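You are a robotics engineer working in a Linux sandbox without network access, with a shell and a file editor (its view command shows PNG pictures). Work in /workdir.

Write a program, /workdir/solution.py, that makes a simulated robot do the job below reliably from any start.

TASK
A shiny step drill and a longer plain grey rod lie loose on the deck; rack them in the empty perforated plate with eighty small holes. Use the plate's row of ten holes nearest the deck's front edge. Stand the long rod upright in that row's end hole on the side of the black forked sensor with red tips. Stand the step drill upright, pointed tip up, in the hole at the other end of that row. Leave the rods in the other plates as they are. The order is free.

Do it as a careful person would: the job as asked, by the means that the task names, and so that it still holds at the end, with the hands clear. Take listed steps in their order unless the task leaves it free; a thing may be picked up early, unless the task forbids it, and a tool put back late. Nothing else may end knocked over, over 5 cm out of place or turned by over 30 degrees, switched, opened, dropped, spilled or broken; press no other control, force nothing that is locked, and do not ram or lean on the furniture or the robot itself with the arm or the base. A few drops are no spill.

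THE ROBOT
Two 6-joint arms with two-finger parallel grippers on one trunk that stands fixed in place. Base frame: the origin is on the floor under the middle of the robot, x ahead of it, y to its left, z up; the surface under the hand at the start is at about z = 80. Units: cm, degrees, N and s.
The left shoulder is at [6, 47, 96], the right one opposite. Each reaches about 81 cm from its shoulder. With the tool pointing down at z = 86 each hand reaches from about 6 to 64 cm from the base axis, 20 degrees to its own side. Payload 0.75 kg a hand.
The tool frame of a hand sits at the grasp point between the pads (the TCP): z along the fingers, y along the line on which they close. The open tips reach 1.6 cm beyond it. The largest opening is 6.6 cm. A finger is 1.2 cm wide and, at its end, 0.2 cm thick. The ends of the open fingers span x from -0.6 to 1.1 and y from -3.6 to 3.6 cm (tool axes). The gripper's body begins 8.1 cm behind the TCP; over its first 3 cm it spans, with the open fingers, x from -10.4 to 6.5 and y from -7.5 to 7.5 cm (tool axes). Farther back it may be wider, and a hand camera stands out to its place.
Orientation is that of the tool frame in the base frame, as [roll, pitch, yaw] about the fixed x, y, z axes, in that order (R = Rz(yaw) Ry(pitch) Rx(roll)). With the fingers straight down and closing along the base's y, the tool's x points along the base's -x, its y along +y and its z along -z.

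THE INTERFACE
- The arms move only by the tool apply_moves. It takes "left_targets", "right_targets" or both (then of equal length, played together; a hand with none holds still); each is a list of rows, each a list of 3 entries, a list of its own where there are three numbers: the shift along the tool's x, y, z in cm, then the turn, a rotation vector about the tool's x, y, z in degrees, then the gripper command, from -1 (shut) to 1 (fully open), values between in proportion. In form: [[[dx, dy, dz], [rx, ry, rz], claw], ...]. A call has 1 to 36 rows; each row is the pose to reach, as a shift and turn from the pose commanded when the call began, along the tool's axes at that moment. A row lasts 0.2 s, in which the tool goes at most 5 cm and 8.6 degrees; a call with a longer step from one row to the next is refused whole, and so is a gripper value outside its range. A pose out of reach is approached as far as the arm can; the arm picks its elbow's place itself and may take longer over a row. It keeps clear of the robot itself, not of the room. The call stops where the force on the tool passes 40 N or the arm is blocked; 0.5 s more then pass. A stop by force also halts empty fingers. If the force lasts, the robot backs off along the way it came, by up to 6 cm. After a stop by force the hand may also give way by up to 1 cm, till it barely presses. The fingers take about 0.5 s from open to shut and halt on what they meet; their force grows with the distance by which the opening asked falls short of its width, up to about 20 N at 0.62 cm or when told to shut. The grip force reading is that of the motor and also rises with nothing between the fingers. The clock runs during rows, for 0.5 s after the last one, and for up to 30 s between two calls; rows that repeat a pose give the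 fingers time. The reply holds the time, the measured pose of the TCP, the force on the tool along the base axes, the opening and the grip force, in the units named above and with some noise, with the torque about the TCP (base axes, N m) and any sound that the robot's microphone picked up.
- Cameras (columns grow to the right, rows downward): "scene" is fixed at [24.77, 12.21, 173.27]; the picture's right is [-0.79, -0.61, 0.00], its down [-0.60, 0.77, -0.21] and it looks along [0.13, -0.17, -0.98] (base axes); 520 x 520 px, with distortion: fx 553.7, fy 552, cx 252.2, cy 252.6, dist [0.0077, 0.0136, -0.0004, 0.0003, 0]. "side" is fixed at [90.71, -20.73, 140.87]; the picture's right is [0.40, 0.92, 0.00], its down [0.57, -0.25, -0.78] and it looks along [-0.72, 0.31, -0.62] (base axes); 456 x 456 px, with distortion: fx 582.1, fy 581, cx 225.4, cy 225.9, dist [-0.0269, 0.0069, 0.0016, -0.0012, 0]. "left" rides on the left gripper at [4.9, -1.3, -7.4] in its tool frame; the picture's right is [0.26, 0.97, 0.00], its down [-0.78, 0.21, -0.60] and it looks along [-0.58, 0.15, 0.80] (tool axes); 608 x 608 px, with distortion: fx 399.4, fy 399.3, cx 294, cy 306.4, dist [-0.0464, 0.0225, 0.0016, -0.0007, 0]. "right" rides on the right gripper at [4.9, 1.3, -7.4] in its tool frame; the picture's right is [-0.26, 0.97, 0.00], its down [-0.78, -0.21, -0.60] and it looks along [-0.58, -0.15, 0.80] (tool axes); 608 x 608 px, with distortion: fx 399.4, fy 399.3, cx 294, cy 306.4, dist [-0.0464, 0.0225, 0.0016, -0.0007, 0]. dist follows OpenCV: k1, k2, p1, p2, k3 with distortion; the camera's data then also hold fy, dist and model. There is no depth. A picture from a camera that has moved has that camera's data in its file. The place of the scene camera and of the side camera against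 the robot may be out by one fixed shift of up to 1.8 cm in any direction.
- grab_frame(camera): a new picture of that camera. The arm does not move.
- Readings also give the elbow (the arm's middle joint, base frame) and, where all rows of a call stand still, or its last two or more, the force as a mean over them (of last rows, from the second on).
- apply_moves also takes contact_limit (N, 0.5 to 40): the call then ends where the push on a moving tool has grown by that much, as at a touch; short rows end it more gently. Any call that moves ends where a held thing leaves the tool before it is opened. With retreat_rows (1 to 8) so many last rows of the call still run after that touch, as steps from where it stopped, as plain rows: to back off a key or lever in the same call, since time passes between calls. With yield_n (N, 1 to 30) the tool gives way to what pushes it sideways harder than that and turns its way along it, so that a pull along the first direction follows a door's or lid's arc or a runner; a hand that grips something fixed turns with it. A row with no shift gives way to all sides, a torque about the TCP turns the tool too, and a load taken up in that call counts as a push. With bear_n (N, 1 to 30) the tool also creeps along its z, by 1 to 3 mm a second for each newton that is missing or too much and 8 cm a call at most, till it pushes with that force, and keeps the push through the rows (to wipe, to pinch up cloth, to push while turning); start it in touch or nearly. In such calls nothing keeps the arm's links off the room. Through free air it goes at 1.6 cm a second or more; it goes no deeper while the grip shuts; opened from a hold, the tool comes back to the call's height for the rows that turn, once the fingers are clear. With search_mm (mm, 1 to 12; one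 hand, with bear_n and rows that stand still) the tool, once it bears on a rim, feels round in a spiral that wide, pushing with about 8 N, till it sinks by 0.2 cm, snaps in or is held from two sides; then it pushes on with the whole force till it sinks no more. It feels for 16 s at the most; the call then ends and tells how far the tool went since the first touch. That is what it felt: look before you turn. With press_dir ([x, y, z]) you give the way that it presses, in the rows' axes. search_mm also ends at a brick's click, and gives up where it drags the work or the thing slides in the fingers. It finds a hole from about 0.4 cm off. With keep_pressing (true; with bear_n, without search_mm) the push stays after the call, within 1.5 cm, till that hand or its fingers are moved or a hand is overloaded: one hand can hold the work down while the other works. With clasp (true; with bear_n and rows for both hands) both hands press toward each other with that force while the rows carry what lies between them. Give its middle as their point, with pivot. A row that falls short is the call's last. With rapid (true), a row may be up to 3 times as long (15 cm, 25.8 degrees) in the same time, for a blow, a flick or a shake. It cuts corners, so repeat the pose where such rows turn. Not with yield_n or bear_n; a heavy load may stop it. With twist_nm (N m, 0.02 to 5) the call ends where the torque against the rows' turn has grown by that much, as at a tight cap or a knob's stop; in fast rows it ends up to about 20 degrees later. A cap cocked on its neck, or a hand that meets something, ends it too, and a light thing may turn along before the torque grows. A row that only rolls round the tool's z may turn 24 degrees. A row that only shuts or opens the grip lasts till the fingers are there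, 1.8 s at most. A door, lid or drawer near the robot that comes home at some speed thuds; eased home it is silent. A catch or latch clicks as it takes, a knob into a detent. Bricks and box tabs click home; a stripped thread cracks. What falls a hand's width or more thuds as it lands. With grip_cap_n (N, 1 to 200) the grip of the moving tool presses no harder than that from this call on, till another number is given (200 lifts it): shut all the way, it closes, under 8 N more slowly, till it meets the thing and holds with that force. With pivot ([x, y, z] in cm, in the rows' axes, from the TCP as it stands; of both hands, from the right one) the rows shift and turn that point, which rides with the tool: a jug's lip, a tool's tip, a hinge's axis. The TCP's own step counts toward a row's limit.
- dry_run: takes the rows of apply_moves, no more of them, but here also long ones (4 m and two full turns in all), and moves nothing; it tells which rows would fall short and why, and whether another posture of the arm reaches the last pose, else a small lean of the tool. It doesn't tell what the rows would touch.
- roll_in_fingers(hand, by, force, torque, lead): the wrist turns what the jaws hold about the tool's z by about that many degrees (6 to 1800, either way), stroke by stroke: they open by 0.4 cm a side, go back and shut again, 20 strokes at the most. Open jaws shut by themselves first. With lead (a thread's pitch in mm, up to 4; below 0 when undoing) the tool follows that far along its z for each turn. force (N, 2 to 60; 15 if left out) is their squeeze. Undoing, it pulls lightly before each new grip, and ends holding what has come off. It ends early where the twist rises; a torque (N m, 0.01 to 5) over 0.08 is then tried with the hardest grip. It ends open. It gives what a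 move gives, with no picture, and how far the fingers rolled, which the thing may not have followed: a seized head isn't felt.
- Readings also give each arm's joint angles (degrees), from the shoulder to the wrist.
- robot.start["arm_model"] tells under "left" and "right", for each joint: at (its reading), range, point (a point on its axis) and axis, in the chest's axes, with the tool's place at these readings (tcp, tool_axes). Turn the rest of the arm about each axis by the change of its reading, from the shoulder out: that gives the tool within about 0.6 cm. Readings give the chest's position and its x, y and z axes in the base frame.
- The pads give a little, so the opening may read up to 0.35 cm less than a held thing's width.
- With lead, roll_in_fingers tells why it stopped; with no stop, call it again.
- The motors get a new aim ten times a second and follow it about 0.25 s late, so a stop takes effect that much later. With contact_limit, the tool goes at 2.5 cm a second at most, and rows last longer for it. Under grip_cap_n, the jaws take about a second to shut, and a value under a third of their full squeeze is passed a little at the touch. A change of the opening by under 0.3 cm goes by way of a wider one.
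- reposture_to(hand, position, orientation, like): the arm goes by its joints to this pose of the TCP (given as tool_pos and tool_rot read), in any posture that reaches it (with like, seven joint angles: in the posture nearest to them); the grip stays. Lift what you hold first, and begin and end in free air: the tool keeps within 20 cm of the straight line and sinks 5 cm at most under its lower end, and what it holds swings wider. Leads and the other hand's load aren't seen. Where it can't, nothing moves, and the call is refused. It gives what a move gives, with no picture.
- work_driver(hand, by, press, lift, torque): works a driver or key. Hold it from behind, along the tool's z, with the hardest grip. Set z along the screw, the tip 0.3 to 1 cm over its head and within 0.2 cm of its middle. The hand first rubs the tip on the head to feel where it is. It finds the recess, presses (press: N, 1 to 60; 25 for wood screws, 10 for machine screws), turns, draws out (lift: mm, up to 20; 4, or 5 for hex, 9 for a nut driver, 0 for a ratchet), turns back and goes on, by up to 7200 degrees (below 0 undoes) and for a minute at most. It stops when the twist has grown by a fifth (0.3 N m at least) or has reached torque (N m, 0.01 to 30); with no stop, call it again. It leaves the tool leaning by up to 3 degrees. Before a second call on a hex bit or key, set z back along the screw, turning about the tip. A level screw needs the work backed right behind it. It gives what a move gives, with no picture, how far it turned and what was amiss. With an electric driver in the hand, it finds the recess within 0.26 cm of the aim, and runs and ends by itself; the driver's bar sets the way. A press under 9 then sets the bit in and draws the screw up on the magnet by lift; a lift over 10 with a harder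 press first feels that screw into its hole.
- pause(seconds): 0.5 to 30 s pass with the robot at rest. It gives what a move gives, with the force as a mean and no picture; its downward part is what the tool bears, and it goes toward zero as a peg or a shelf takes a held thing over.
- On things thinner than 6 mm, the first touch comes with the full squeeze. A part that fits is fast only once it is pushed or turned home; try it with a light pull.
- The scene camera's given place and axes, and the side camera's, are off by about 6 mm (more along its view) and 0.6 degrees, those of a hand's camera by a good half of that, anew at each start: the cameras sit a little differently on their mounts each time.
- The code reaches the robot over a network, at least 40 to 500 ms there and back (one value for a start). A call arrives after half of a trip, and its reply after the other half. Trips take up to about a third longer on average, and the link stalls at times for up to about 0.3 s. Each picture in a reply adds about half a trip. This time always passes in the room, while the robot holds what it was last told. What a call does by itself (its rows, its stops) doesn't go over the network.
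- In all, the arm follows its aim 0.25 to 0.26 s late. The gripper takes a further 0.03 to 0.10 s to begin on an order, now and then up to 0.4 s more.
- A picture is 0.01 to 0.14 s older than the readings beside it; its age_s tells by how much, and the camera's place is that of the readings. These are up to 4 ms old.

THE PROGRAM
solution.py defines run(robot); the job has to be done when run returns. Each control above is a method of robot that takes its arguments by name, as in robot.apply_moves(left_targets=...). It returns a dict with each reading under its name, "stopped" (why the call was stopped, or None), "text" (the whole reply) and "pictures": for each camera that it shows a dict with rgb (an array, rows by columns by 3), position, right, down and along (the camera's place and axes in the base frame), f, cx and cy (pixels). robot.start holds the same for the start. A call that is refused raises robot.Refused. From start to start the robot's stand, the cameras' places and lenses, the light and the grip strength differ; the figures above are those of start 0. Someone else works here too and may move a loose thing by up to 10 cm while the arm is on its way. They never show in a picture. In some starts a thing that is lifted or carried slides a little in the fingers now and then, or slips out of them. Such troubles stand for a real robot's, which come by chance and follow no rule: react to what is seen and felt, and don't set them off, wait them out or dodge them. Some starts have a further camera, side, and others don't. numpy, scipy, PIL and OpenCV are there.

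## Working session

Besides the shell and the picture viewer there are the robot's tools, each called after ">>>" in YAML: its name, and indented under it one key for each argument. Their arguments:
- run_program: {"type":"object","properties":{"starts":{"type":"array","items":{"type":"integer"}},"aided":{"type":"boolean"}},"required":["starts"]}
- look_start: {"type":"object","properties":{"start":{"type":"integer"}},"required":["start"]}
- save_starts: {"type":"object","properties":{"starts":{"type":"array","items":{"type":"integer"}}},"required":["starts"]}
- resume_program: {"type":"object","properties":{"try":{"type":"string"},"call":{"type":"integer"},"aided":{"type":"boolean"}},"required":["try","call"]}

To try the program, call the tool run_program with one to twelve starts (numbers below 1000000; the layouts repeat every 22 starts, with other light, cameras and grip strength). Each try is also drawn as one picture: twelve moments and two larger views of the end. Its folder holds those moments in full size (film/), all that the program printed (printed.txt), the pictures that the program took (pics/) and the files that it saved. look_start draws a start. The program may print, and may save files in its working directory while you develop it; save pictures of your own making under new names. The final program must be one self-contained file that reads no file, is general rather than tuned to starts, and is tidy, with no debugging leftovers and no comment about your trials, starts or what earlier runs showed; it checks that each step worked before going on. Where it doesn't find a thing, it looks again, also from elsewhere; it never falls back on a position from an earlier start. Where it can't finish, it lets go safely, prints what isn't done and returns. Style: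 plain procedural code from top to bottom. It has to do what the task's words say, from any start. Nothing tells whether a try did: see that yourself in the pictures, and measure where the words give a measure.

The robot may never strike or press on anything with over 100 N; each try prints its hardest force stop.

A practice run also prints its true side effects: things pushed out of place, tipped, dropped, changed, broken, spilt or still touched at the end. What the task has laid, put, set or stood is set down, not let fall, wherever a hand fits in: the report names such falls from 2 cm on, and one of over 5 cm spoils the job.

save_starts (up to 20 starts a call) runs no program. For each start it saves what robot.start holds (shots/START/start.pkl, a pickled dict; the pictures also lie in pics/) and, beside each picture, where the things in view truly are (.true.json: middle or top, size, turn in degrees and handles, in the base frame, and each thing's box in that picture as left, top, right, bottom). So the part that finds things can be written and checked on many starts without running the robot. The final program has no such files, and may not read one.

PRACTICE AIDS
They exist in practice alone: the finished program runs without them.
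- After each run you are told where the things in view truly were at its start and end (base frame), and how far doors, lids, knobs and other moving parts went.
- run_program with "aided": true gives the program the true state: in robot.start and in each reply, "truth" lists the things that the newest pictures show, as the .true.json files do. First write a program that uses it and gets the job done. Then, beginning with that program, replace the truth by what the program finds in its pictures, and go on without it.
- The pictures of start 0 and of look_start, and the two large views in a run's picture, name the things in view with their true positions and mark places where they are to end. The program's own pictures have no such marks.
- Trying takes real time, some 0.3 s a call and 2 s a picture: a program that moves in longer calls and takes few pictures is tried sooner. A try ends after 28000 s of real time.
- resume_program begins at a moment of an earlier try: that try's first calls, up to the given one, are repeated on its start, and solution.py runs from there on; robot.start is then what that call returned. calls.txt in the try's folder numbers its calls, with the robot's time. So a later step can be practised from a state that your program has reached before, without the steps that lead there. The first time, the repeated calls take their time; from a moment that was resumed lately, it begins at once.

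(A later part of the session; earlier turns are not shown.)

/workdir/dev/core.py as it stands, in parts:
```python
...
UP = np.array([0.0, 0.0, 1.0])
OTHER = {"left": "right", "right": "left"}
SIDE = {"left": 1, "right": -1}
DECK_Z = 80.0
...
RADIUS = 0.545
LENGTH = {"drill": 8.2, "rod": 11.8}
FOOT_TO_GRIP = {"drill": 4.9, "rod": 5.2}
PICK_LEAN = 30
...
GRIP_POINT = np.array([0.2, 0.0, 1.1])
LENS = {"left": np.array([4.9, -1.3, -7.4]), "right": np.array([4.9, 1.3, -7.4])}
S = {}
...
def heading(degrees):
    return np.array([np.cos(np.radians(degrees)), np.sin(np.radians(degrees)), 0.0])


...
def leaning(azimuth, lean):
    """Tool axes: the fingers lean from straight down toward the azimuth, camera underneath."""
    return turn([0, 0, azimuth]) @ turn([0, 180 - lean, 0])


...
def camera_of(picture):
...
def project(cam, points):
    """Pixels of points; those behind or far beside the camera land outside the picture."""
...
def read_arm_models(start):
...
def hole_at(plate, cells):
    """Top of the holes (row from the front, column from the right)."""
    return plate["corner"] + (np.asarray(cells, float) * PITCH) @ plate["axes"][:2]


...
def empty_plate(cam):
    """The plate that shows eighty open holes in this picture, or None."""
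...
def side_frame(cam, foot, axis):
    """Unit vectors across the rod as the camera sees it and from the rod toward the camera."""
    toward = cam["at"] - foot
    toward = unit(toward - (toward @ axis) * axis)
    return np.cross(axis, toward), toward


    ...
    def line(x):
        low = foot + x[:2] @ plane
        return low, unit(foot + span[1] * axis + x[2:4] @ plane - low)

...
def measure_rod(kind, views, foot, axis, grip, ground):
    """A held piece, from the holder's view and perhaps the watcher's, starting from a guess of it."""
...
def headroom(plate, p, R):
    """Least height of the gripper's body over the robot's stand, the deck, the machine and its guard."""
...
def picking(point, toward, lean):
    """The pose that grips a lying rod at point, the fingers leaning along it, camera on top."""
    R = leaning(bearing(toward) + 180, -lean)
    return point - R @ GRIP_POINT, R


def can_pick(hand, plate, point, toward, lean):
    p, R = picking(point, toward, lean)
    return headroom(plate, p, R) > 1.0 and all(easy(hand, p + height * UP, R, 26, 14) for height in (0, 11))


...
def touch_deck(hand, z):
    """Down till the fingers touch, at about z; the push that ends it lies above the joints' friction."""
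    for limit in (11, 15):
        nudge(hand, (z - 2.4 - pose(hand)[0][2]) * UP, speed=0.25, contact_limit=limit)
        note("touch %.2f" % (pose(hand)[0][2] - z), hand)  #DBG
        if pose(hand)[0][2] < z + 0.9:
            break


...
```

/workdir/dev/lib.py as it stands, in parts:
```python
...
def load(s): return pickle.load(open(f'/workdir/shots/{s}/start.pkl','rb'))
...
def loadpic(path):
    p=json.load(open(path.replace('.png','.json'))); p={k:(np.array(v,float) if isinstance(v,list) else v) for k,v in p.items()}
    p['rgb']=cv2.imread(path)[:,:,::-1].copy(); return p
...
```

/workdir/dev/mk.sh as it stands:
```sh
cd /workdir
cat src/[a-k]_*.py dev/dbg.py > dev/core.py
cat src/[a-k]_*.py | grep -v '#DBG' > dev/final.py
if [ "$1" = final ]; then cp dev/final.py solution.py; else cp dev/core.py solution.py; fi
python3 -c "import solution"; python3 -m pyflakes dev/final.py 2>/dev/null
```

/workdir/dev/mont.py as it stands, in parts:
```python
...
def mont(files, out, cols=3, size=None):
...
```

```bash
cd /workdir; python3 dev/brief.py 017; grep -v ' foot ' runs/017_start8/notes.txt | cut -c1-200 | tail -90
```

```text
7 | drill az-23 t0.46 STOP stopped in@14 EMPTY-lifted@14 | drill az-23 t0.43 hold4.2 n19/u0 d2.51 [.76.95] | rod az-11 t0.19 hold4.6 n10/u0 d2.30 [.77.8] T215.1
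8 | drill az-23 t0.04 hold4.8 n14/u0 d2.40 [.711.] | rod az-11 t-1.01 hold5.4 put back@87 t-0.35 | rod az-11 t-0.96 hold5.3 put back@109 t-0.34 | rod az-11 t-0.95 hold5.3 put back@131 t-0.35 | rod az-11 t-0.86 hold5.3 put back@153 t-0.33 | rod az-11 t-0.92 hold5.3 put back@175 t-0.35 | rod az-11 t-0.93 hold5.6 put back@197 t-0.31 | rod az-11 t-0.94 hold5.4 put back@219 t-0.38 | rod az-11 t-0.94 hold5.3 put back@241 t-0.34 | rod az-11 t-0.95 hold5.3 put back@263 t-0.33 T541.2
9 | drill az-20 t0.16 hold5.4 n11/u0 d2.41 [.961.] | rod az-11 t0.48 hold5.4 n11/u0 d2.36 [.86.78] T150.0
10 | drill az-23 t0.32 EMPTY-shut@13 EMPTY-lifted@15 | drill az-23 t0.37 hold4.7 n9/u0 d2.40 [.721.] | rod az-11 t-0.44 hold5.3 n12/u0 d2.45 [.77.8] T223.2
11 | drill az-23 t0.70 hold4.7 n11/u0 d2.35 [.67.97] | rod az-11 t-0.24 hold5.5 n18/u0 d2.54 [.93.78] T185.9
12 | drill az-23 t0.17 hold4.9 n12/u0 d2.36 [.651.] | rod az-11 t-0.27 hold5.1 n9/u0 d2.51 [.85.74] T178.6
 15  27.0 hold [4.24 0.06 3.74] [-0.87 -0. -0.5 ] free 4.82 clear 1.00 end -0.02 1.59
 18  37.0 staged | [42.46, -5.46, 100.83] F[1 6 5] gap 0.99 q[ 67 37 63 -61 85 101]
 21  45.2 hover | [52.45, -10.29, 97.32] F[-16 -20 -2] gap 0.99 q[ 55 41 63 -62 73 97]
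 50  79.4 sink [ 0.22 -0.17 3.59] depth 1.12 | [55.77, -11.99, 93.32] F[3 3 4] gap 0.99 q[ 50 44 64 -60 66 98]
 53  82.5 sink [ 0.22 -0.15 3.2 ] depth 1.48 | [55.77, -11.97, 92.93] F[-2 -3 4] gap 0.99 q[ 50 44 64 -61 66 99]
 56  85.7 sink [ 0.22 -0.17 2.87] depth 1.80 | [55.74, -11.96, 92.59] F[5 4 6] gap 0.99 q[ 50 44 64 -61 65 100]
 59  88.8 sink [ 0.18 -0.12 2.51] depth 2.15 | [55.71, -11.93, 92.25] F[4 2 6] gap 0.99 q[ 50 45 64 -62 65 101]
 62  91.9 sink [ 0.15 -0.1 2.26] depth 2.40 | [55.67, -11.91, 91.98] F[-1 -5 8] gap 0.99 q[ 50 45 65 -62 65 101]
 67 100.5 stands [0.71 1. ]
 74 118.7 rod az -11 bar (([28.49, 4.81, 81.11]), 0)
 78 127.5 pick look 11 (([29.58, 5.17, 81.06]), 3, 'L12.1 f1.1')
 81 130.7 pick look 6 (([29.91, 5.36, 81.29]), 2, 'L12.3 f1.3')
 84 139.0 touch -1.01 | [30.0, 5.12, 81.13] F[-3 3 14] gap 3.5 q[ 72 34 96 -40 49 -79]
 85 140.9 shut | [29.94, 4.79, 81.09] F[-3 0 11] gap 0.99 q[ 72 34 96 -41 48 -79]
 86 144.0 lifted | [29.75, 5.68, 88.97] F[ 0 0 -11] gap 0.99 q[ 72 26 92 -33 61 -91]
 87 144.0 hold [3.68 0.75 5.2 ] [-0.6 -0.12 -0.79] free 5.42 clear 0.33 end 0.66 0.22
 87 144.0 put back
 91 155.3 touch -0.35 | [32.12, 2.68, 81.05] F[ 0 0 -1] gap 0.99 q[ 71 40 84 -37 56 -78]
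 97 168.0 rod az -11 bar (([30.83, 1.21, 80.97]), 8)
101 176.7 pick look 11 (([31.78, 1.38, 81.09]), 9, 'L12.1 f0.8')
103 178.8 pick look 6 (([32.1 , 1.71, 81.15]), 8, 'L12.2 f1.3')
106 187.9 touch -0.96 | [32.15, 1.47, 81.04] F[-1 2 2] gap 3.52 q[ 71 41 82 -37 56 -80]
107 189.8 shut | [32.15, 1.46, 81.05] F[1 0 0] gap 1.03 q[ 71 41 82 -37 56 -80]
108 192.8 lifted | [32.0, 1.86, 90.11] F[ 2 -2 -11] gap 1.03 q[ 71 33 77 -32 68 -90]
109 192.8 hold [3.74 0.7 5.36] [-0.83 0. -0.56] free 5.33 clear 0.77 end 0.84 0.11
109 192.8 put back
113 204.2 touch -0.34 | [31.86, 2.83, 81.06] F[1 0 0] gap 1.03 q[ 71 40 85 -37 56 -77]
119 217.0 rod az -11 bar (([30.59, 1.85, 81.11]), 9)
123 225.6 pick look 11 (([31.53, 2.05, 81.09]), 10, 'L12.1 f1.0')
125 227.6 pick look 6 (([31.91, 2.38, 81.15]), 8, 'L12.2 f1.3')
128 236.4 touch -0.95 | [31.91, 2.24, 81.05] F[-1 1 1] gap 3.63 q[ 71 40 84 -37 55 -79]
129 238.2 shut | [31.91, 2.26, 81.05] F[ 2 -8 2] gap 1.03 q[ 71 40 84 -37 55 -79]
130 241.3 lifted | [31.73, 2.62, 90.06] F[ 0 0 -12] gap 1.03 q[ 71 32 80 -32 67 -89]
131 241.3 hold [3.76 0.73 5.3 ] [-0.81 -0. -0.58] free 5.35 clear 0.78 end 0.62 0.16
131 241.3 put back
135 252.7 touch -0.35 | [32.0, 2.83, 81.05] F[0 0 0] gap 1.03 q[ 71 39 86 -38 55 -76]
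141 265.4 rod az -11 bar (([30.69, 1.74, 81.11]), 8)
145 274.0 pick look 11 (([31.68, 1.95, 81.09]), 9, 'L12.1 f1.1')
147 276.0 pick look 6 (([32.05, 2.29, 81.08]), 7, 'L12.2 f1.2')
150 284.3 touch -0.86 | [31.98, 2.27, 81.07] F[-1 1 1] gap 3.52 q[ 71 40 84 -37 56 -80]
151 286.1 shut | [31.99, 2.26, 81.08] F[0 0 0] gap 1.03 q[ 71 40 84 -37 56 -80]
152 289.2 lifted | [31.87, 2.6, 90.14] F[ 0 0 -11] gap 1.03 q[ 71 32 79 -32 68 -90]
153 289.2 hold [3.75 0.66 5.34] [-0.82 0. -0.57] free 5.34 clear 0.76 end 0.72 0.14
153 289.2 put back
157 300.6 touch -0.33 | [31.84, 2.7, 81.07] F[0 0 1] gap 1.03 q[ 71 39 85 -37 55 -77]
163 313.3 rod az -11 bar (([30.65, 1.59, 80.97]), -172)
167 321.9 pick look 11 (([31.61, 1.78, 81.09]), 9, 'L12.1 f1.0')
169 324.0 pick look 6 (([31.96, 2.07, 81.15]), 8, 'L12.2 f1.2')
172 332.3 touch -0.92 | [32.02, 2.04, 81.08] F[-1 1 1] gap 3.52 q[ 71 40 83 -37 56 -80]
173 334.2 shut | [32.02, 2.03, 81.09] F[ 1 -1 1] gap 1.03 q[ 71 40 83 -37 56 -80]
174 337.2 lifted | [31.84, 2.46, 90.04] F[ 0 2 -12] gap 1.03 q[ 71 32 79 -32 68 -89]
175 337.2 hold [3.78 0.73 5.29] [-0.81 -0.01 -0.58] free 5.35 clear 0.77 end 0.72 0.15
175 337.2 put back
179 348.5 touch -0.35 | [31.83, 2.91, 81.05] F[ 2 -2 0] gap 1.03 q[ 71 39 86 -38 55 -76]
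185 361.2 rod az -11 bar (([30.48, 1.87, 81.11]), 8)
189 369.8 pick look 11 (([31.43, 2.03, 81.09]), 9, 'L12.1 f1.1')
191 371.9 pick look 6 (([31.83, 2.36, 81.14]), 7, 'L12.2 f1.2')
194 380.4 touch -0.93 | [31.82, 2.39, 81.06] F[0 0 2] gap 3.52 q[ 71 40 85 -38 54 -79]
195 382.2 shut | [31.86, 2.38, 81.1] F[ 0 -1 2] gap 0.99 q[ 71 40 85 -38 54 -79]
196 385.3 lifted | [31.67, 2.71, 90.13] F[ 0 1 -11] gap 0.99 q[ 71 32 80 -33 67 -89]
197 385.3 hold [4.37 0.68 5.44] [-0.91 0.02 -0.42] free 5.58 clear 0.71 end -1.28 0.38
197 385.3 put back
201 396.8 touch -0.31 | [32.05, 2.7, 81.09] F[ 0 0 -1] gap 0.99 q[ 71 40 85 -38 55 -77]
207 409.6 rod az -11 bar (([30.78, 1.55, 81.11]), 8)
211 418.2 pick look 11 (([31.79, 1.71, 81.09]), 9, 'L12.1 f1.2')
213 420.3 pick look 6 (([32.12, 2.02, 81.14]), 7, 'L12.2 f1.4')
216 428.5 touch -0.94 | [32.15, 1.93, 81.06] F[-1 1 1] gap 3.52 q[ 71 40 83 -37 55 -81]
217 430.3 shut | [32.15, 1.93, 81.06] F[0 0 0] gap 1.03 q[ 71 40 83 -37 55 -81]
218 433.4 lifted | [31.98, 2.34, 90.07] F[ 0 2 -12] gap 1.03 q[ 71 33 78 -32 68 -90]
219 433.4 hold [3.78 0.79 5.25] [-0.8 -0.01 -0.6 ] free 5.36 clear 0.75 end 0.52 0.16
219 433.4 put back
223 444.7 touch -0.38 | [31.85, 2.69, 81.02] F[0 0 1] gap 1.03 q[ 71 40 85 -38 55 -76]
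229 457.4 rod az -11 bar (([30.56, 1.47, 81.11]), 8)
233 466.0 pick look 11 (([31.54, 1.69, 81.09]), 9, 'L12.1 f1.0')
235 468.0 pick look 6 (([31.88, 1.99, 81.15]), 7, 'L12.2 f1.3')
238 476.6 touch -0.94 | [32.03, 1.92, 81.06] F[-2 1 2] gap 3.52 q[ 71 41 83 -37 56 -80]
239 478.4 shut | [32.04, 1.92, 81.07] F[0 0 0] gap 1.03 q[ 71 41 83 -37 56 -80]
240 481.5 lifted | [31.9, 2.27, 90.06] F[ 1 1 -12] gap 1.03 q[ 71 33 78 -32 68 -90]
241 481.5 hold [3.76 0.76 5.33] [-0.83 -0.01 -0.56] free 5.32 clear 0.72 end -1.82 0.38
241 481.5 put back
245 492.9 touch -0.34 | [31.9, 2.78, 81.06] F[0 1 1] gap 1.03 q[ 71 39 86 -38 55 -76]
251 505.6 rod az -11 bar (([30.41, 1.78, 81.11]), 8)
255 514.2 pick look 11 (([31.43, 2. , 81.09]), 9, 'L12.1 f1.1')
257 516.4 pick look 6 (([31.81, 2.28, 81.14]), 7, 'L12.2 f1.3')
260 524.6 touch -0.95 | [31.87, 2.17, 81.05] F[-1 1 2] gap 3.52 q[ 71 40 84 -37 55 -80]
261 526.5 shut | [31.87, 2.16, 81.06] F[ 0 -1 0] gap 1.03 q[ 71 40 84 -37 55 -80]
262 529.5 lifted | [31.69, 2.6, 90.14] F[ 1 0 -10] gap 1.03 q[ 71 32 79 -32 68 -90]
263 529.5 hold [3.76 0.73 5.33] [-0.82 -0.01 -0.57] free 5.34 clear 0.76 end 0.80 0.14
263 529.5 put back
267 541.2 touch -0.33 | [32.07, 2.53, 81.07] F[0 0 1] gap 1.03 q[ 71 40 85 -38 55 -76]
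```

```bash
cd /workdir; ls runs/017_start8/pics | sed -n 1,200p | grep png | tr '\n' ' ' | cut -c1-1500; cat dev/mont.py; cat dev/lib.py
```

```text
000_left.png 000_right.png 000_scene.png 000_side.png 003_right.png 008_right.png 011_right.png 018_right.png 028_right.png 029_left.png 032_right.png 033_left.png 035_right.png 036_left.png 039_right.png 040_left.png 043_right.png 044_left.png 046_right.png 047_left.png 050_right.png 051_left.png 054_right.png 055_left.png 057_right.png 058_left.png 061_right.png 062_left.png 064_right.png 065_left.png 068_right.png 069_left.png 071_right.png 072_left.png 075_right.png 076_left.png 081_right.png 082_left.png 092_left.png 097_left.png 100_left.png 108_left.png 121_left.png 125_left.png 128_left.png 135_left.png 147_left.png 152_left.png 154_left.png 161_left.png 172_left.png 177_left.png 179_left.png 186_left.png 197_left.png 202_left.png 204_left.png 210_left.png 222_left.png 226_left.png 228_left.png 235_left.png 246_left.png 250_left.png 252_left.png 259_left.png 270_left.png 274_left.png 276_left.png 283_left.png 294_left.png 298_left.png 300_left.png 307_left.png 
import sys, cv2, numpy as np
def mont(files, out, cols=3, size=None):
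    ims=[cv2.imread(f) if isinstance(f,str) else f for f in files]
    if size: ims=[cv2.resize(i,(size,int(size*i.shape[0]/i.shape[1])),interpolation=cv2.INTER_AREA if size<i.shape[1] else cv2.INTER_CUBIC) for i in ims]
    h=max(i.shape[0] for i in ims); w=max(i.shape[1] for i in ims)
    rows=(len(ims)+cols-1)//cols
    M=np.zeros((rows*h,cols*w,3),np.uint8)
    for k,i in enumerate(ims):
        r,c=divmod(k,cols); M[r*h:r*h+i.shape[0],c*w:c*w+i.shape[1]]=i
    cv2.imwrite(out,M)
if __name__=='__main__':
    mont(sys.argv[4:],sys.argv[1],int(sys.argv[2]),int(sys.argv[3]) or None)
import numpy as np, cv2, pickle, json, glob
from scipy.spatial.transform import Rotation as Rot
from scipy.optimize import least_squares
def load(s): return pickle.load(open(f'/workdir/shots/{s}/start.pkl','rb'))
def truth(s):
    T={}
    for f in glob.glob(f'/workdir/shots/{s}/pics/*.true.json'):
        for t in json.load(open(f))['things']: T[t['name']]=t
    return T
def loadpic(path):
    p=json.load(open(path.replace('.png','.json'))); p={k:(np.array(v,float) if isinstance(v,list) else v) for k,v in p.items()}
    p['rgb']=cv2.imread(path)[:,:,::-1].copy(); return p
def K(p): return np.array([[p['f'],0,p['cx']],[0,p['fy'],p['cy']],[0,0,1.]])
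def axes(p):
    M=np.array([p['right'],p['down'],p['along']],float); u,_,v=np.linalg.svd(M); return u@v
def proj(p,X):
    X=np.asarray(X,float); c=(X-p['position'])@axes(p).T
    x=c[...,0]/c[...,2]; y=c[...,1]/c[...,2]; k1,k2,p1,p2,k3=p['dist']; r=x*x+y*y; g=1+r*(k1+r*(k2+r*k3))
    return np.stack([p['f']*(x*g+2*p1*x*y+p2*(r+2*x*x))+p['cx'],p['fy']*(y*g+p1*(r+2*y*y)+2*p2*x*y)+p['cy']],-1)
def rays(p,uv):
    n=cv2.undistortPoints(np.asarray(uv,float).reshape(-1,1,2),K(p),np.asarray(p['dist'],float)).reshape(-1,2)
    d=np.c_[n,np.ones(len(n))]@axes(p); return d/np.linalg.norm(d,axis=1,keepdims=True)
def ortho(p,z,x0,x1,y0,y1,res):
    xs=np.arange(x1,x0,-res); ys=np.arange(y1,y0,-res)
    X,Y=np.meshgrid(xs,ys,indexing='ij'); uv=proj(p,np.stack([X,Y,0*X+z],-1)).astype(np.float32)
    return cv2.remap(p['rgb'],uv[...,0],uv[...,1],cv2.INTER_CUBIC)
def tri(ps,uvs):
    A=np.zeros((3,3)); b=np.zeros(3)
    for p,uv in zip(ps,uvs):
        d=rays(p,uv)[0]; M=np.eye(3)-np.outer(d,d); A+=M; b+=M@p['position']
    return np.linalg.solve(A,b)
def fk(m,q,allpts=False):
    R=np.eye(3); t=np.zeros(3); pts=[]
    for a,p,ax,qq in zip(m['at'],m['point'],m['axis'],q):
        p=np.array(p); pts.append(R@p+t+[0,0,96])
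        Ri=Rot.from_rotvec(np.radians(qq-a)*np.array(ax)).as_matrix()
        t=t+R@(p-Ri@p); R=R@Ri
    P=R@np.array(m['tcp'])+t+[0,0,96]; RR=R@np.array(m['tool_axes']).T
    return (P,RR,pts) if allpts else (P,RR)
def ik(m,P,R,q0):
    lo,hi=np.array(m['range']).T.copy(); lo[2]=-1e-3; hi[2]=1e-3
    def f(q):
        p,r=fk(m,q); return np.r_[p-P,30*Rot.from_matrix(r@R.T).as_rotvec()]
    r=least_squares(f,np.clip(q0,lo+1e-4,hi-1e-4),bounds=(lo,hi),x_scale=30.); return r.x,np.linalg.norm(r.fun)
```

```bash
cd /workdir; python3 dev/mont.py /tmp/m.png 2 500 runs/017_start8/pics/{100,108,135,161}_left.png && echo ok
```

```text
ok
```

View /tmp/m.png

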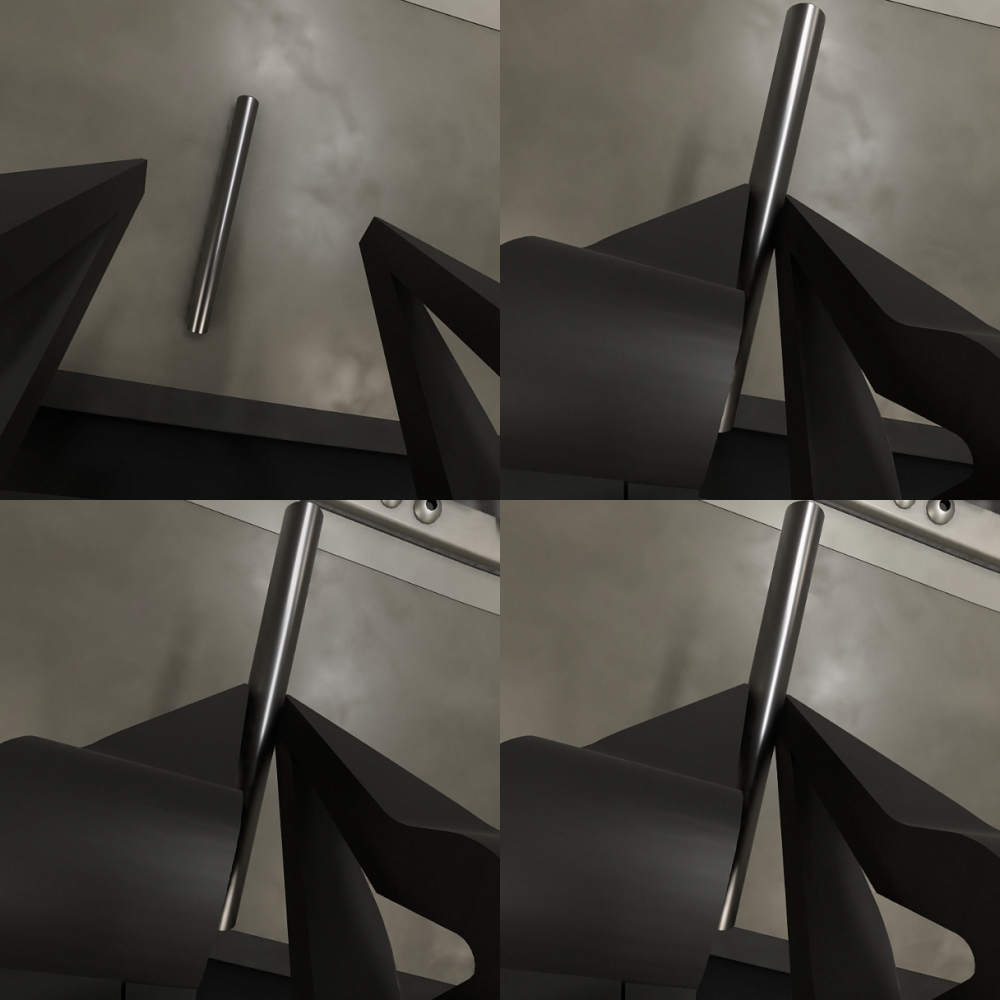

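```bash
cd /workdir; grep -h -o 'hold \[.*' runs/01[2-7]_start*/notes.txt -H | cut -c6-130 | awk '!s[$1 $2 $3]++' | head -70
```

```text
012_start0/notes.txt:hold [ 3.93 -0.21 4.32] [-0.87 -0.02 -0.48] free 4.82 clear 1.00 end 0.02 0.78
012_start0/notes.txt:hold [4.94 0.1 4.01] [-0.87 0. -0.49] free 5.56 clear 1.00 end -0.02 0.81
012_start1/notes.txt:hold [ 4.64 -0.1 3.17] [-0.87 0.01 -0.5 ] free 4.88 clear 1.00 end 0.02 0.79
012_start1/notes.txt:hold [ 4.66 -0.05 3.25] [-0.85 0.01 -0.53] free 4.92 clear 1.00 end 0.04 0.86
012_start1/notes.txt:hold [ 4.74 -0.07 3.35] [-0.85 0. -0.52] free 5.05 clear 1.00 end 0.04 0.85
012_start1/notes.txt:hold [ 4.75 -0.15 3.3 ] [-0.85 0.02 -0.52] free 5.03 clear 1.00 end 0.02 0.85
012_start1/notes.txt:hold [ 4.45 -0.04 3.18] [-0.85 0. -0.53] free 4.71 clear 1.00 end 0.02 0.85
012_start1/notes.txt:hold [ 4.71 -0.07 3.29] [-0.85 0.01 -0.53] free 4.99 clear 1.00 end 0.00 0.85
012_start1/notes.txt:hold [ 4.84 -0.07 4.14] [-0.85 -0. -0.52] free 5.55 clear 1.00 end -0.02 0.80
012_start2/notes.txt:hold [4.14 0.11 2.92] [-0.89 0.01 -0.46] free 4.33 clear 1.00 end 0.00 0.79
012_start2/notes.txt:hold [ 4.84 -0.17 4.53] [-0.84 -0. -0.55] free 5.76 clear 1.00 end -0.04 0.81
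013_start0/notes.txt:hold [ 3.86 -0.28 4.24] [-0.88 -0. -0.48] free 4.72 clear 1.00 end 0.00 1.44
013_start0/notes.txt:hold [5.16 0.06 2.83] [-0.97 -0. -0.26] free 5.23 clear 0.67 end 0.14 0.49
013_start1/notes.txt:hold [ 4.66 -0.07 3.22] [-0.86 0. -0.51] free 4.91 clear 1.00 end 0.00 1.20
013_start1/notes.txt:hold [ 5.14 -0.1 3.98] [-0.87 0. -0.49] free 5.72 clear 1.00 end 0.00 1.14
013_start1/notes.txt:hold [ 4.84 -0.09 4.57] [-0.85 0. -0.53] free 5.78 clear 1.00 end -0.02 1.27
013_start3/notes.txt:hold [ 4.01 -0.25 3.74] [-0.88 -0.01 -0.47] free 4.60 clear 1.00 end -0.02 1.66
013_start3/notes.txt:hold [4.51 0.15 4.08] [-0.87 0. -0.5 ] free 5.22 clear 1.00 end -0.02 1.25
013_start4/notes.txt:hold [ 4.07 -0.12 3.64] [-0.87 -0.01 -0.49] free 4.61 clear 1.00 end 0.00 1.33
013_start4/notes.txt:hold [4.88 0.08 3.88] [-0.88 -0. -0.48] free 5.44 clear 1.00 end -0.02 1.23
013_start5/notes.txt:hold [4.26 0.25 2.91] [-0.86 0.01 -0.51] free 4.41 clear 1.00 end 0.00 1.63
013_start5/notes.txt:hold [4.87 0.18 4.3 ] [-0.86 0. -0.51] free 5.64 clear 1.00 end -0.02 1.12
013_start6/notes.txt:hold [4.65 0.05 3.4 ] [-0.86 -0.01 -0.5 ] free 5.00 clear 1.00 end -0.02 1.18
013_start6/notes.txt:hold [ 4.84 -0.02 3.07] [-0.88 0.01 -0.48] free 5.01 clear 0.99 end 0.02 1.10
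014_start1/notes.txt:hold [ 4.66 -0.03 4.06] [-0.85 -0. -0.53] free 5.35 clear 1.00 end -0.02 1.15
015_start1/notes.txt:hold [ 4.74 -0.11 4.07] [-0.85 0. -0.53] free 5.43 clear 1.00 end -0.02 0.98
016_start1/notes.txt:hold [ 4.71 -0.12 4.09] [-0.85 0. -0.52] free 5.41 clear 1.00 end -0.02 1.13
016_start1/notes.txt:hold [ 4.77 -0.09 4.07] [-0.85 0. -0.52] free 5.44 clear 1.00 end -0.02 0.86
016_start1/notes.txt:hold [ 4.75 -0.09 4.09] [-0.85 0. -0.53] free 5.45 clear 1.00 end -0.02 0.85
016_start1/notes.txt:hold [ 4.83 -0.08 4.04] [-0.86 0. -0.51] free 5.48 clear 1.00 end -0.02 0.93
016_start1/notes.txt:hold [ 4.68 -0.09 4.05] [-0.85 0. -0.52] free 5.37 clear 1.00 end -0.02 0.91
016_start1/notes.txt:hold [ 4.87 -0.06 4.2 ] [-0.85 -0. -0.53] free 5.61 clear 1.00 end -0.02 0.86
016_start1/notes.txt:hold [ 4.84 -0.1 4.17] [-0.85 0.01 -0.53] free 5.57 clear 1.00 end -0.02 0.89
016_start1/notes.txt:hold [ 4.73 -0.1 4.17] [-0.86 0. -0.51] free 5.46 clear 1.00 end -0.02 0.86
017_start10/notes.txt:hold [3.98 0.06 3.99] [-0.86 0. -0.5 ] free 4.72 clear 1.00 end 0.00 1.54
017_start10/notes.txt:hold [ 4.83 -0.11 3.61] [-0.88 0.01 -0.48] free 5.26 clear 0.94 end -0.02 1.19
017_start11/notes.txt:hold [ 3.78 -0.47 4.34] [-0.87 -0. -0.5 ] free 4.72 clear 1.00 end 0.00 1.35
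017_start11/notes.txt:hold [ 4.86 -0.18 4.11] [-0.85 -0. -0.52] free 5.54 clear 1.00 end -0.02 1.26
017_start12/notes.txt:hold [ 4.31 -0.16 3.83] [-0.87 0. -0.49] free 4.92 clear 1.00 end 0.00 1.47
017_start12/notes.txt:hold [ 4.84 -0.1 3.22] [-0.91 0. -0.41] free 5.10 clear 1.00 end 0.00 1.20
017_start7/notes.txt:hold [3.53 0.04 3.82] [-0.88 0.01 -0.47] free 4.22 clear 1.00 end -0.02 1.61
017_start7/notes.txt:hold [ 4.31 -0.04 3.23] [-0.93 0.01 -0.37] free 4.60 clear 1.00 end 0.10 1.24
017_start8/notes.txt:hold [4.24 0.06 3.74] [-0.87 -0. -0.5 ] free 4.82 clear 1.00 end -0.02 1.59
017_start8/notes.txt:hold [3.68 0.75 5.2 ] [-0.6 -0.12 -0.79] free 5.42 clear 0.33 end 0.66 0.22
017_start8/notes.txt:hold [3.74 0.7 5.36] [-0.83 0. -0.56] free 5.33 clear 0.77 end 0.84 0.11
017_start8/notes.txt:hold [3.76 0.73 5.3 ] [-0.81 -0. -0.58] free 5.35 clear 0.78 end 0.62 0.16
017_start8/notes.txt:hold [3.75 0.66 5.34] [-0.82 0. -0.57] free 5.34 clear 0.76 end 0.72 0.14
017_start8/notes.txt:hold [3.78 0.73 5.29] [-0.81 -0.01 -0.58] free 5.35 clear 0.77 end 0.72 0.15
017_start8/notes.txt:hold [4.37 0.68 5.44] [-0.91 0.02 -0.42] free 5.58 clear 0.71 end -1.28 0.38
017_start8/notes.txt:hold [3.78 0.79 5.25] [-0.8 -0.01 -0.6 ] free 5.36 clear 0.75 end 0.52 0.16
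017_start8/notes.txt:hold [3.76 0.76 5.33] [-0.83 -0.01 -0.56] free 5.32 clear 0.72 end -1.82 0.38
017_start9/notes.txt:hold [ 4.4 -0.25 4.46] [-0.81 -0.01 -0.59] free 5.37 clear 1.00 end -0.02 1.29
017_start9/notes.txt:hold [4.49 0.02 4.51] [-0.87 0. -0.5 ] free 5.42 clear 1.00 end -0.02 1.35
```

```bash
cd /workdir; cat > dev/t26.py <<'E'
import sys; sys.path.insert(0,'dev')
from core import *
from lib import loadpic
from mont import mont
import core
def hold_case(run,pic,hand):
    p=loadpic(f'runs/{run}/pics/{pic}_{hand}.png'); cam=camera_of(p)
    # tool pose from the camera's nominal mounting
    s=SIDE[hand]
    M=np.array([[0.26*s,0.97,0],[-0.78,0.21*s,-0.6],[-0.58,0.15*s,0.8]]); u,_,v=np.linalg.svd(M); M=u@v
    R=cam['axes'].T@M; P=cam['at']-R@LENS[hand]
    return cam,P,R
def draw(cam,foot,axis,L,col):
    im=cam['im']; ac=side_frame(cam,foot,axis)[0]
    for s in(-1,1):
        a,b=project(cam,np.array([foot+s*RADIUS*ac,foot+L*axis+s*RADIUS*ac]))
        cv2.line(im,tuple(map(int,a)),tuple(map(int,b)),col,1)
if __name__=='__main__':
  ims=[]
  for pic in sys.argv[4:]:
    cam,p,R=hold_case(sys.argv[1],pic,sys.argv[2]); kind=sys.argv[3]
    grip, axis = p + R @ GRIP_POINT, R @ leaning(0, 90 - PICK_LEAN).T @ UP
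    rod = measure_rod(kind, [cam], grip - FOOT_TO_GRIP[kind] * axis, axis, grip, DECK_Z)
    print(R.T@(rod['foot']-p),R.T@rod['axis'],rod['free'],rod['clear'],S['dbg'])
    cam['im']=cam['rgb'][:,:,::-1].copy()
    draw(cam,grip - FOOT_TO_GRIP[kind] * axis,axis,LENGTH[kind],(0,255,255)); draw(cam,rod['foot'],rod['axis'],LENGTH[kind],(0,0,255))
    ims.append(cam['im'][:,180:460])
  mont(ims,'/tmp/m.png',len(ims))
E
python3 dev/t26.py 017_start8 left rod 108 135 161
```

```text
[5.26 0.4  3.57] [-0.85  0.   -0.53] 5.5998394909660485 1.0 end -0.14 0.91
[3.68 0.65 5.47] [-0.8 -0.  -0.6] 5.4038178096012555 0.7841019630432129 end 0.62 0.15
[3.72 0.66 5.39] [-0.82  0.   -0.57] 5.347336688792894 0.779973566532135 end 0.74 0.15
```

View /tmp/m.png

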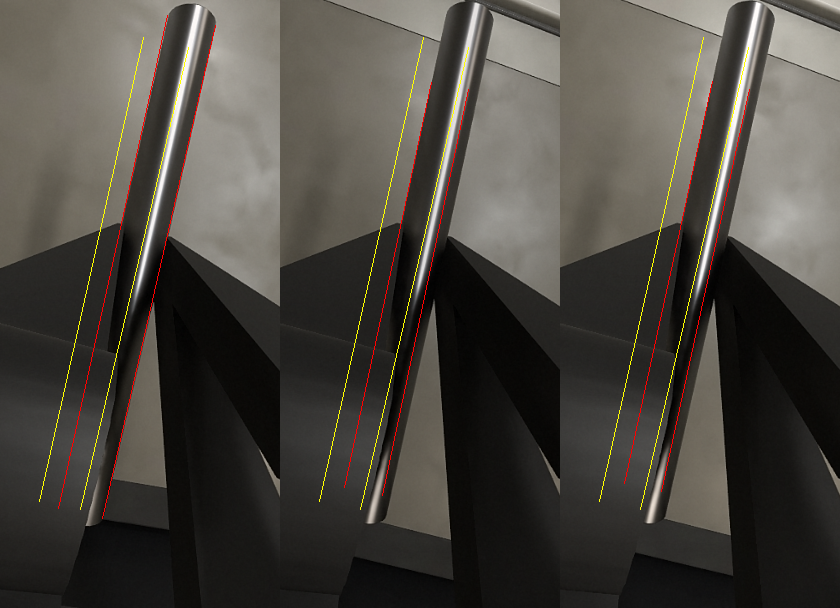

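```bash
cd /workdir; cat > dev/t27.py <<'E'
import sys,pickle,glob,numpy as np
from scipy.spatial.transform import Rotation as Rot
for d in sorted(glob.glob('/workdir/runs/%s_start*'%sys.argv[1])):
    try: log=pickle.load(open(d+'/log.pkl','rb'))
    except: continue
    log=[l for l in log if l[0]!='grab_frame']; c=0
    for i,(n,k,r) in enumerate(log):
        if 'contact_limit' in k and c<5:
            c+=1
            h='left' if 'left_targets' in k else 'right'; T=k[h+'_targets']; prev=log[i-1][2]; nx=log[i+1][2]; R=Rot.from_euler('xyz',prev[h+'_tool_rot'],degrees=True).as_matrix()
            print(d.split('start')[1],h[0],'lim',k['contact_limit'],'cmd %.2f moved %.2f'%((R@T[-1][0])[2],r[h+'_tool_pos'][2]-prev[h+'_tool_pos'][2]),'Fz %.0f -> %.0f -> %.0f'%(prev[h+'_wrist_force'][2],r[h+'_wrist_force'][2],nx[h+'_wrist_force'][2]),'z %.2f -> %.2f'%(r[h+'_tool_pos'][2],nx[h+'_tool_pos'][2]),'gap',prev[h+'_finger_gap'],nx[h+'_finger_gap'],(r['stopped'] or '')[:60])
E
python3 dev/t27.py 017
```

```text
10 r lim 11 cmd -4.59 moved -1.87 Fz 6 -> 2 -> 1 z 81.43 -> 81.44 gap 3.59 0.0 stopped in row 11 (right hand): the force on the tool change
10 r lim 11 cmd -4.51 moved -1.74 Fz 4 -> 1 -> -0 z 81.48 -> 81.49 gap 3.59 0.96 stopped in row 11 (right hand): the force on the tool change
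10 l lim 11 cmd -4.85 moved -2.89 Fz 4 -> 0 -> 1 z 81.62 -> 81.61 gap 3.59 1.04 stopped in row 16 (left hand): the force on the tool changed
11 r lim 11 cmd -4.63 moved -1.53 Fz 5 -> 2 -> -0 z 81.81 -> 81.81 gap 3.6 0.99 stopped in row 10 (right hand): the force on the tool change
11 l lim 11 cmd -4.46 moved -2.30 Fz 6 -> 4 -> 1 z 81.09 -> 81.09 gap 3.6 1.02 stopped in row 14 (left hand): the force on the tool changed
12 r lim 11 cmd -4.51 moved -1.94 Fz 5 -> 4 -> 1 z 81.76 -> 81.74 gap 3.6 0.99 stopped in row 13 (right hand): the force on the tool change
12 l lim 11 cmd -4.49 moved -2.36 Fz 6 -> 1 -> 0 z 81.62 -> 81.62 gap 3.6 0.99 stopped in row 13 (left hand): the force on the tool changed
7 r lim 11 cmd -4.69 moved -1.83 Fz 7 -> 3 -> 1 z 81.95 -> 81.93 gap 3.6 1.02 stopped in row 10 (right hand): the force on the tool change
7 r lim 11 cmd -4.52 moved -1.69 Fz 6 -> 3 -> 0 z 81.92 -> 81.90 gap 3.57 1.02 stopped in row 10 (right hand): the force on the tool change
7 l lim 11 cmd -4.47 moved -1.88 Fz 5 -> 3 -> -0 z 81.73 -> 81.73 gap 3.6 1.02 stopped in row 12 (left hand): the force on the tool changed
8 r lim 11 cmd -4.63 moved -2.19 Fz 6 -> -0 -> -1 z 81.53 -> 81.52 gap 3.61 0.99 stopped in row 13 (right hand): the force on the tool change
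8 l lim 11 cmd -4.63 moved -3.24 Fz 6 -> 14 -> 11 z 81.13 -> 81.09 gap 3.61 0.99 
8 l lim 11 cmd -6.74 moved -4.69 Fz 5 -> -1 -> 1 z 81.05 -> 81.06 gap 0.99 2.99 stopped in row 24 (left hand): the force on the tool changed
8 l lim 11 cmd -4.85 moved -3.41 Fz 6 -> 2 -> 0 z 81.04 -> 81.05 gap 3.59 1.03 stopped in row 19 (left hand): the force on the tool changed
8 l lim 11 cmd -6.78 moved -4.72 Fz 1 -> -0 -> -2 z 81.06 -> 81.06 gap 1.03 3.04 stopped in row 24 (left hand): the force on the tool changed
9 r lim 11 cmd -4.85 moved -2.29 Fz 5 -> -0 -> -0 z 80.98 -> 80.95 gap 3.6 0.99 stopped in row 14 (right hand): the force on the tool change
9 l lim 11 cmd -4.63 moved -1.75 Fz 5 -> 2 -> 0 z 81.61 -> 81.60 gap 3.6 0.99 stopped in row 11 (left hand): the force on the tool changed
```

```bash
cd /workdir; for d in runs/01[2-7]_start*; do echo $d $(grep -E ' az | pick look' $d/notes.txt | grep -o -E '(drill|rod) az|look [0-9]+ None|\(\[[^]]*\]\), -?[0-9]+' | tr -d '([]),' | awk '/az/{printf "| %s",$1; px=0;next} /None/{printf " none";next} {if((($1-px)^2+($2-py)^2)>4||($4-pa)^2>200){printf " (%.0f %.0f %d)",$1,$2,$4}; px=$1;py=$2;pa=$4}'); done | cut -c1-260
```

```text
runs/012_start0 | drill (33 -10 -5) (33 -8 -3)| rod (28 10 -3) (31 12 1)| rod
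runs/012_start1 | drill (31 -17 0)| drill (35 -16 -9)| drill (34 -16 -8)| drill (34 -16 -9)| drill (34 -16 -8)| drill (34 -16 -7)| drill (34 -16 -9)| drill (34 -16 -9)| drill (36 -16 -8)| rod (30 -1 0)
runs/012_start2 | drill (34 -14 4)| rod (29 6 -2) (31 8 2)
runs/013_start0 | drill (33 -10 -4) (33 -8 -3)| rod (28 10 -3) (31 12 0)| rod (27 20 -168) (28 19 14)| rod (28 6 -174) (29 6 9)| rod (30 6 -174)
runs/013_start1 | drill (31 -17 0)| rod (30 -1 -1)| rod (30 -1 -1)| rod (32 1 11)| rod (32 2 10)| rod
runs/013_start3 | drill (32 -7 4)| rod (31 11 178) (31 11 -1)
runs/013_start4 | drill (33 -18 -3) (32 -17 -1)| rod (32 -0 179) (31 1 2)
runs/013_start5 | drill (33 -12 1)| drill (36 -16 -12)| rod (29 6 4)
runs/013_start6 | drill (32 -9 1)| rod (30 11 -2)
runs/014_start1 (30 0 1) (32 -2 10) none none none none none none none none
runs/015_start1 (30 0 1) (32 5 -5)
runs/016_start1 (30 0 1) (31 2 4) (31 2 6)
runs/017_start10 | drill (33 -18 -2)| drill (37 -26 15)| rod (31 2 -1)
runs/017_start11 | drill (32 -14 5)| rod (29 4 4)
runs/017_start12 | drill (32 -10 0)| rod (30 11 -1)
runs/017_start7 | drill (35 -18 4)| drill (35 -20 6)| rod (32 1 176) (31 0 -3)
runs/017_start8 | drill (32 -13 -3)| rod (28 5 0)| rod (31 1 8)| rod (31 2 9)| rod (31 2 8)| rod (31 2 -172) (32 2 9)| rod (30 2 8)| rod (31 2 8)| rod (31 1 8)| rod (30 2 8)
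runs/017_start9 | drill (30 -6 -2) (34 -4 -15) (36 -2 -21)| rod (31 11 3)
```

```bash
cd /workdir; python3 - <<'E'
import re
p='src/g_plan.py'; s=open(p).read()
s=s.replace('''    p, R = picking(point, toward, lean)
    return headroom(plate, p, R) > 1.0''','''    p, R = picking(np.r_[point[:2], DECK_Z + RADIUS], toward, lean)
    return headroom(plate, p, R) > 1.0''')
open(p,'w').write(s)
p='src/i_pick.py'; s=open(p).read()
s=s.replace("(z - 2.4 - pose","(z - 3.6 - pose")
open(p,'w').write(s)
E
sh dev/mk.sh
cat > dev/t28.py <<'E'
import sys; sys.path.insert(0,'dev')
from core import *
from lib import load
from multiprocessing import Pool
st=load(int(sys.argv[1])); read_arm_models(st); kind=sys.argv[2]; hand='right' if kind=='drill' else 'left'
plate=empty_plate(camera_of(st['pictures']['scene'])); y0=hole_at(plate,(0,4.5))[1]
offset = LENGTH[kind] / 2 - FOOT_TO_GRIP[kind]
def cls(a):
    x,y,h=a; m=np.array([x,y,80.55]); v=heading(h)
    if max(m[0]+LENGTH[kind]/2*abs(v[0])-44.5, 19.5-(m[0]-LENGTH[kind]/2*abs(v[0])))>0: return ' '
    ends=[v] if kind=='drill' else [v,-v]
    if any(can_pick(hand,plate,m+offset*e,e,PICK_LEAN) for e in ends): return '.'
    for mover,lean,sign in product((hand,OTHER[hand]),(18,30),(1,-1)):
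        if can_pick(mover,plate,m,sign*v,lean): return 'o' if mover==hand else 'O'
    return '#'
H=range(-180,180,30) if kind=='drill' else range(-90,90,15)
print(list(H))
with Pool(8) as P:
  for x in (42,40,37,33,29,25,22):
    ys=[y0+d for d in (25,18,10,0,-10,-18,-25)]
    r=P.map(cls,[(x,y,h) for y in ys for h in H])
    print(x,'|'.join(''.join(r[i*12:i*12+12]) for i in range(7)))
print(np.round(ys))
E
nproc; for s in 0 1; do for k in drill rod; do echo $s $k; python3 dev/t28.py $s $k; done; done
```

```text
2
0 drill
[-180, -150, -120, -90, -60, -30, 0, 30, 60, 90, 120, 150]
42   OOO   OOO |  OOO   OOO |  OOO   OOO |  ooO   ooO |  #oo   #oo |  ###   ### |  ###   ### 
40 OOOOO#OOOOO#|OOOOOOOOOOOO|OoOOOOO.OOOO|ooooO....oOo|oooo.....ooo|ooo#...o.#oo|o#o#...#.#oo
37 OOOOOOOOOOOO|OOOOOOOOOOOO|OoOoOOO.O.OO|ooOoo...O.oo|ooo.....o.oo|ooo....oo.oo|o#o....#..oo
33 OOOOOOOOOOOO|OOOOOOOOOOOO|OoOooOO.O..O|ooOoo...O...|o.......o..o|oo.....oo..o|oo.....o...o
29 OOOOOOOOOOOO|OOOOOOOO..OO|OooooO.....O|.oOoo...O...|o.......o...|o.......o...|.......oo...
25 OOOOOOOOOOOO|OOOoOOOOO.OO|oooooO.oo..O|.ooooo.oo...|....oo.oo...|....oo.oo...|....oo.oo...
22   O#O   O#O |  O#O   O#O |  O#o   O#. |  O#o   O#. |  .#o   o#. |  .#o   o#. |  .#o   o#. 
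[ 25.  18.  10.   0. -10. -18. -25.]
0 rod
[-90, -75, -60, -45, -30, -15, 0, 15, 30, 45, 60, 75]
42 oo         o|oo         o|oo         o|oo         o|OO         #|##         #|##         #
40 oooo     .oo|ooo#     ..o|oo.#     ..o|oo..     Ooo|OOO.     #OO|##OO     #OO|#OOO     OOO
37 ...oo.......|...oo.......|...o........|..O......o..|..O...OOOOO.|OOOOOOOOOOOO|OOOOOOOO#OOO
33 ............|............|............|..O.........|..O...OOOO..|OOOOOOOOOOOO|OOOOOOOOOOOO
29 ............|............|............|..O.........|.......OO...|OOoOOOOOOOOO|OOOOOOOOOOOO
25 .....   ....|.....   ....|.....   ....|.....   ....|.O...   O...|.O.OO   OOOO|OOOOO   OOOO
22 ##         #|##         #|##         #|##         #|##         #|##         #|##         #
[ 25.  18.  10.   0. -10. -18. -25.]
1 drill
[-180, -150, -120, -90, -60, -30, 0, 30, 60, 90, 120, 150]
42   OOO   OOO |  OOO   OOO |  Ooo   .oo |  oo.   .oo |  oo.   .oo |  o#.   .#o |  o#.   .#o 
40 OOOOOOOOOOOO|OoOOOOO.OOOO|oooooO...ooO|oooo......oo|ooo....o..oo|o#o....#..oo|ooo....o..oo
37 OOOOOOOOOOOO|OoOoOOO.O.OO|ooOoo...O..o|ooo.....o.oo|oo.....o..oo|o#.....#...o|oo.....o...o
33 OOoOOOOO..OO|ooOooO..O..O|ooOoo...O...|..o.....o...|o......oo..o|oo.....o...o|oo.....o...o
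29 OOooOOOO..OO|oooooO.....O|ooOoo...O...|........o...|........o...|.......o....|.......o....
25 OOOoOOOOO..O|oooooo.oo...|.ooooo.oo...|....oo.oo...|....oo.oo...|....oo.oo...|....oo.oo...
22   O#o   O#. |  O#o   O#. |  O#o   O#. |  .#o   o#. |  .#o   o#. |  .#o   o#. |  .#o   o#. 
[ 16.   9.   1.  -9. -19. -27. -34.]
1 rod
[-90, -75, -60, -45, -30, -15, 0, 15, 30, 45, 60, 75]
42 oo         o|oo         o|oo         o|OO         O|OO         O|##         #|##         #
40 o..o     ...|o..o     ...|o...     ooo|..O.     OOO|OOOO     #OO|OOOO     OOO|OOOO     OOO
37 ....o.......|............|..O.........|..O...OOOOO.|OOOOOOOOOOOO|OOOOOOOO#OOO|OOOOOOOOOOOO
33 ............|............|..O.........|..O...oOOO..|OOOOOOOOOOOO|OOOOOOOOOOOO|OOOOOOOOOOOO
29 ............|............|..O.........|.......OO...|OOOOOOOOOOOO|OOOOOOOOOOOO|OOOOOOOOOOOO
25 .....   ....|.....   ....|.....   ....|.O...   ....|OOOOO   OOOO|OOOOO   OOOO|OOOOO   OOOO
22 ##         #|##         #|##         #|##         #|##         #|##         #|##         #
[ 16.   9.   1.  -9. -19. -27. -34.]
```

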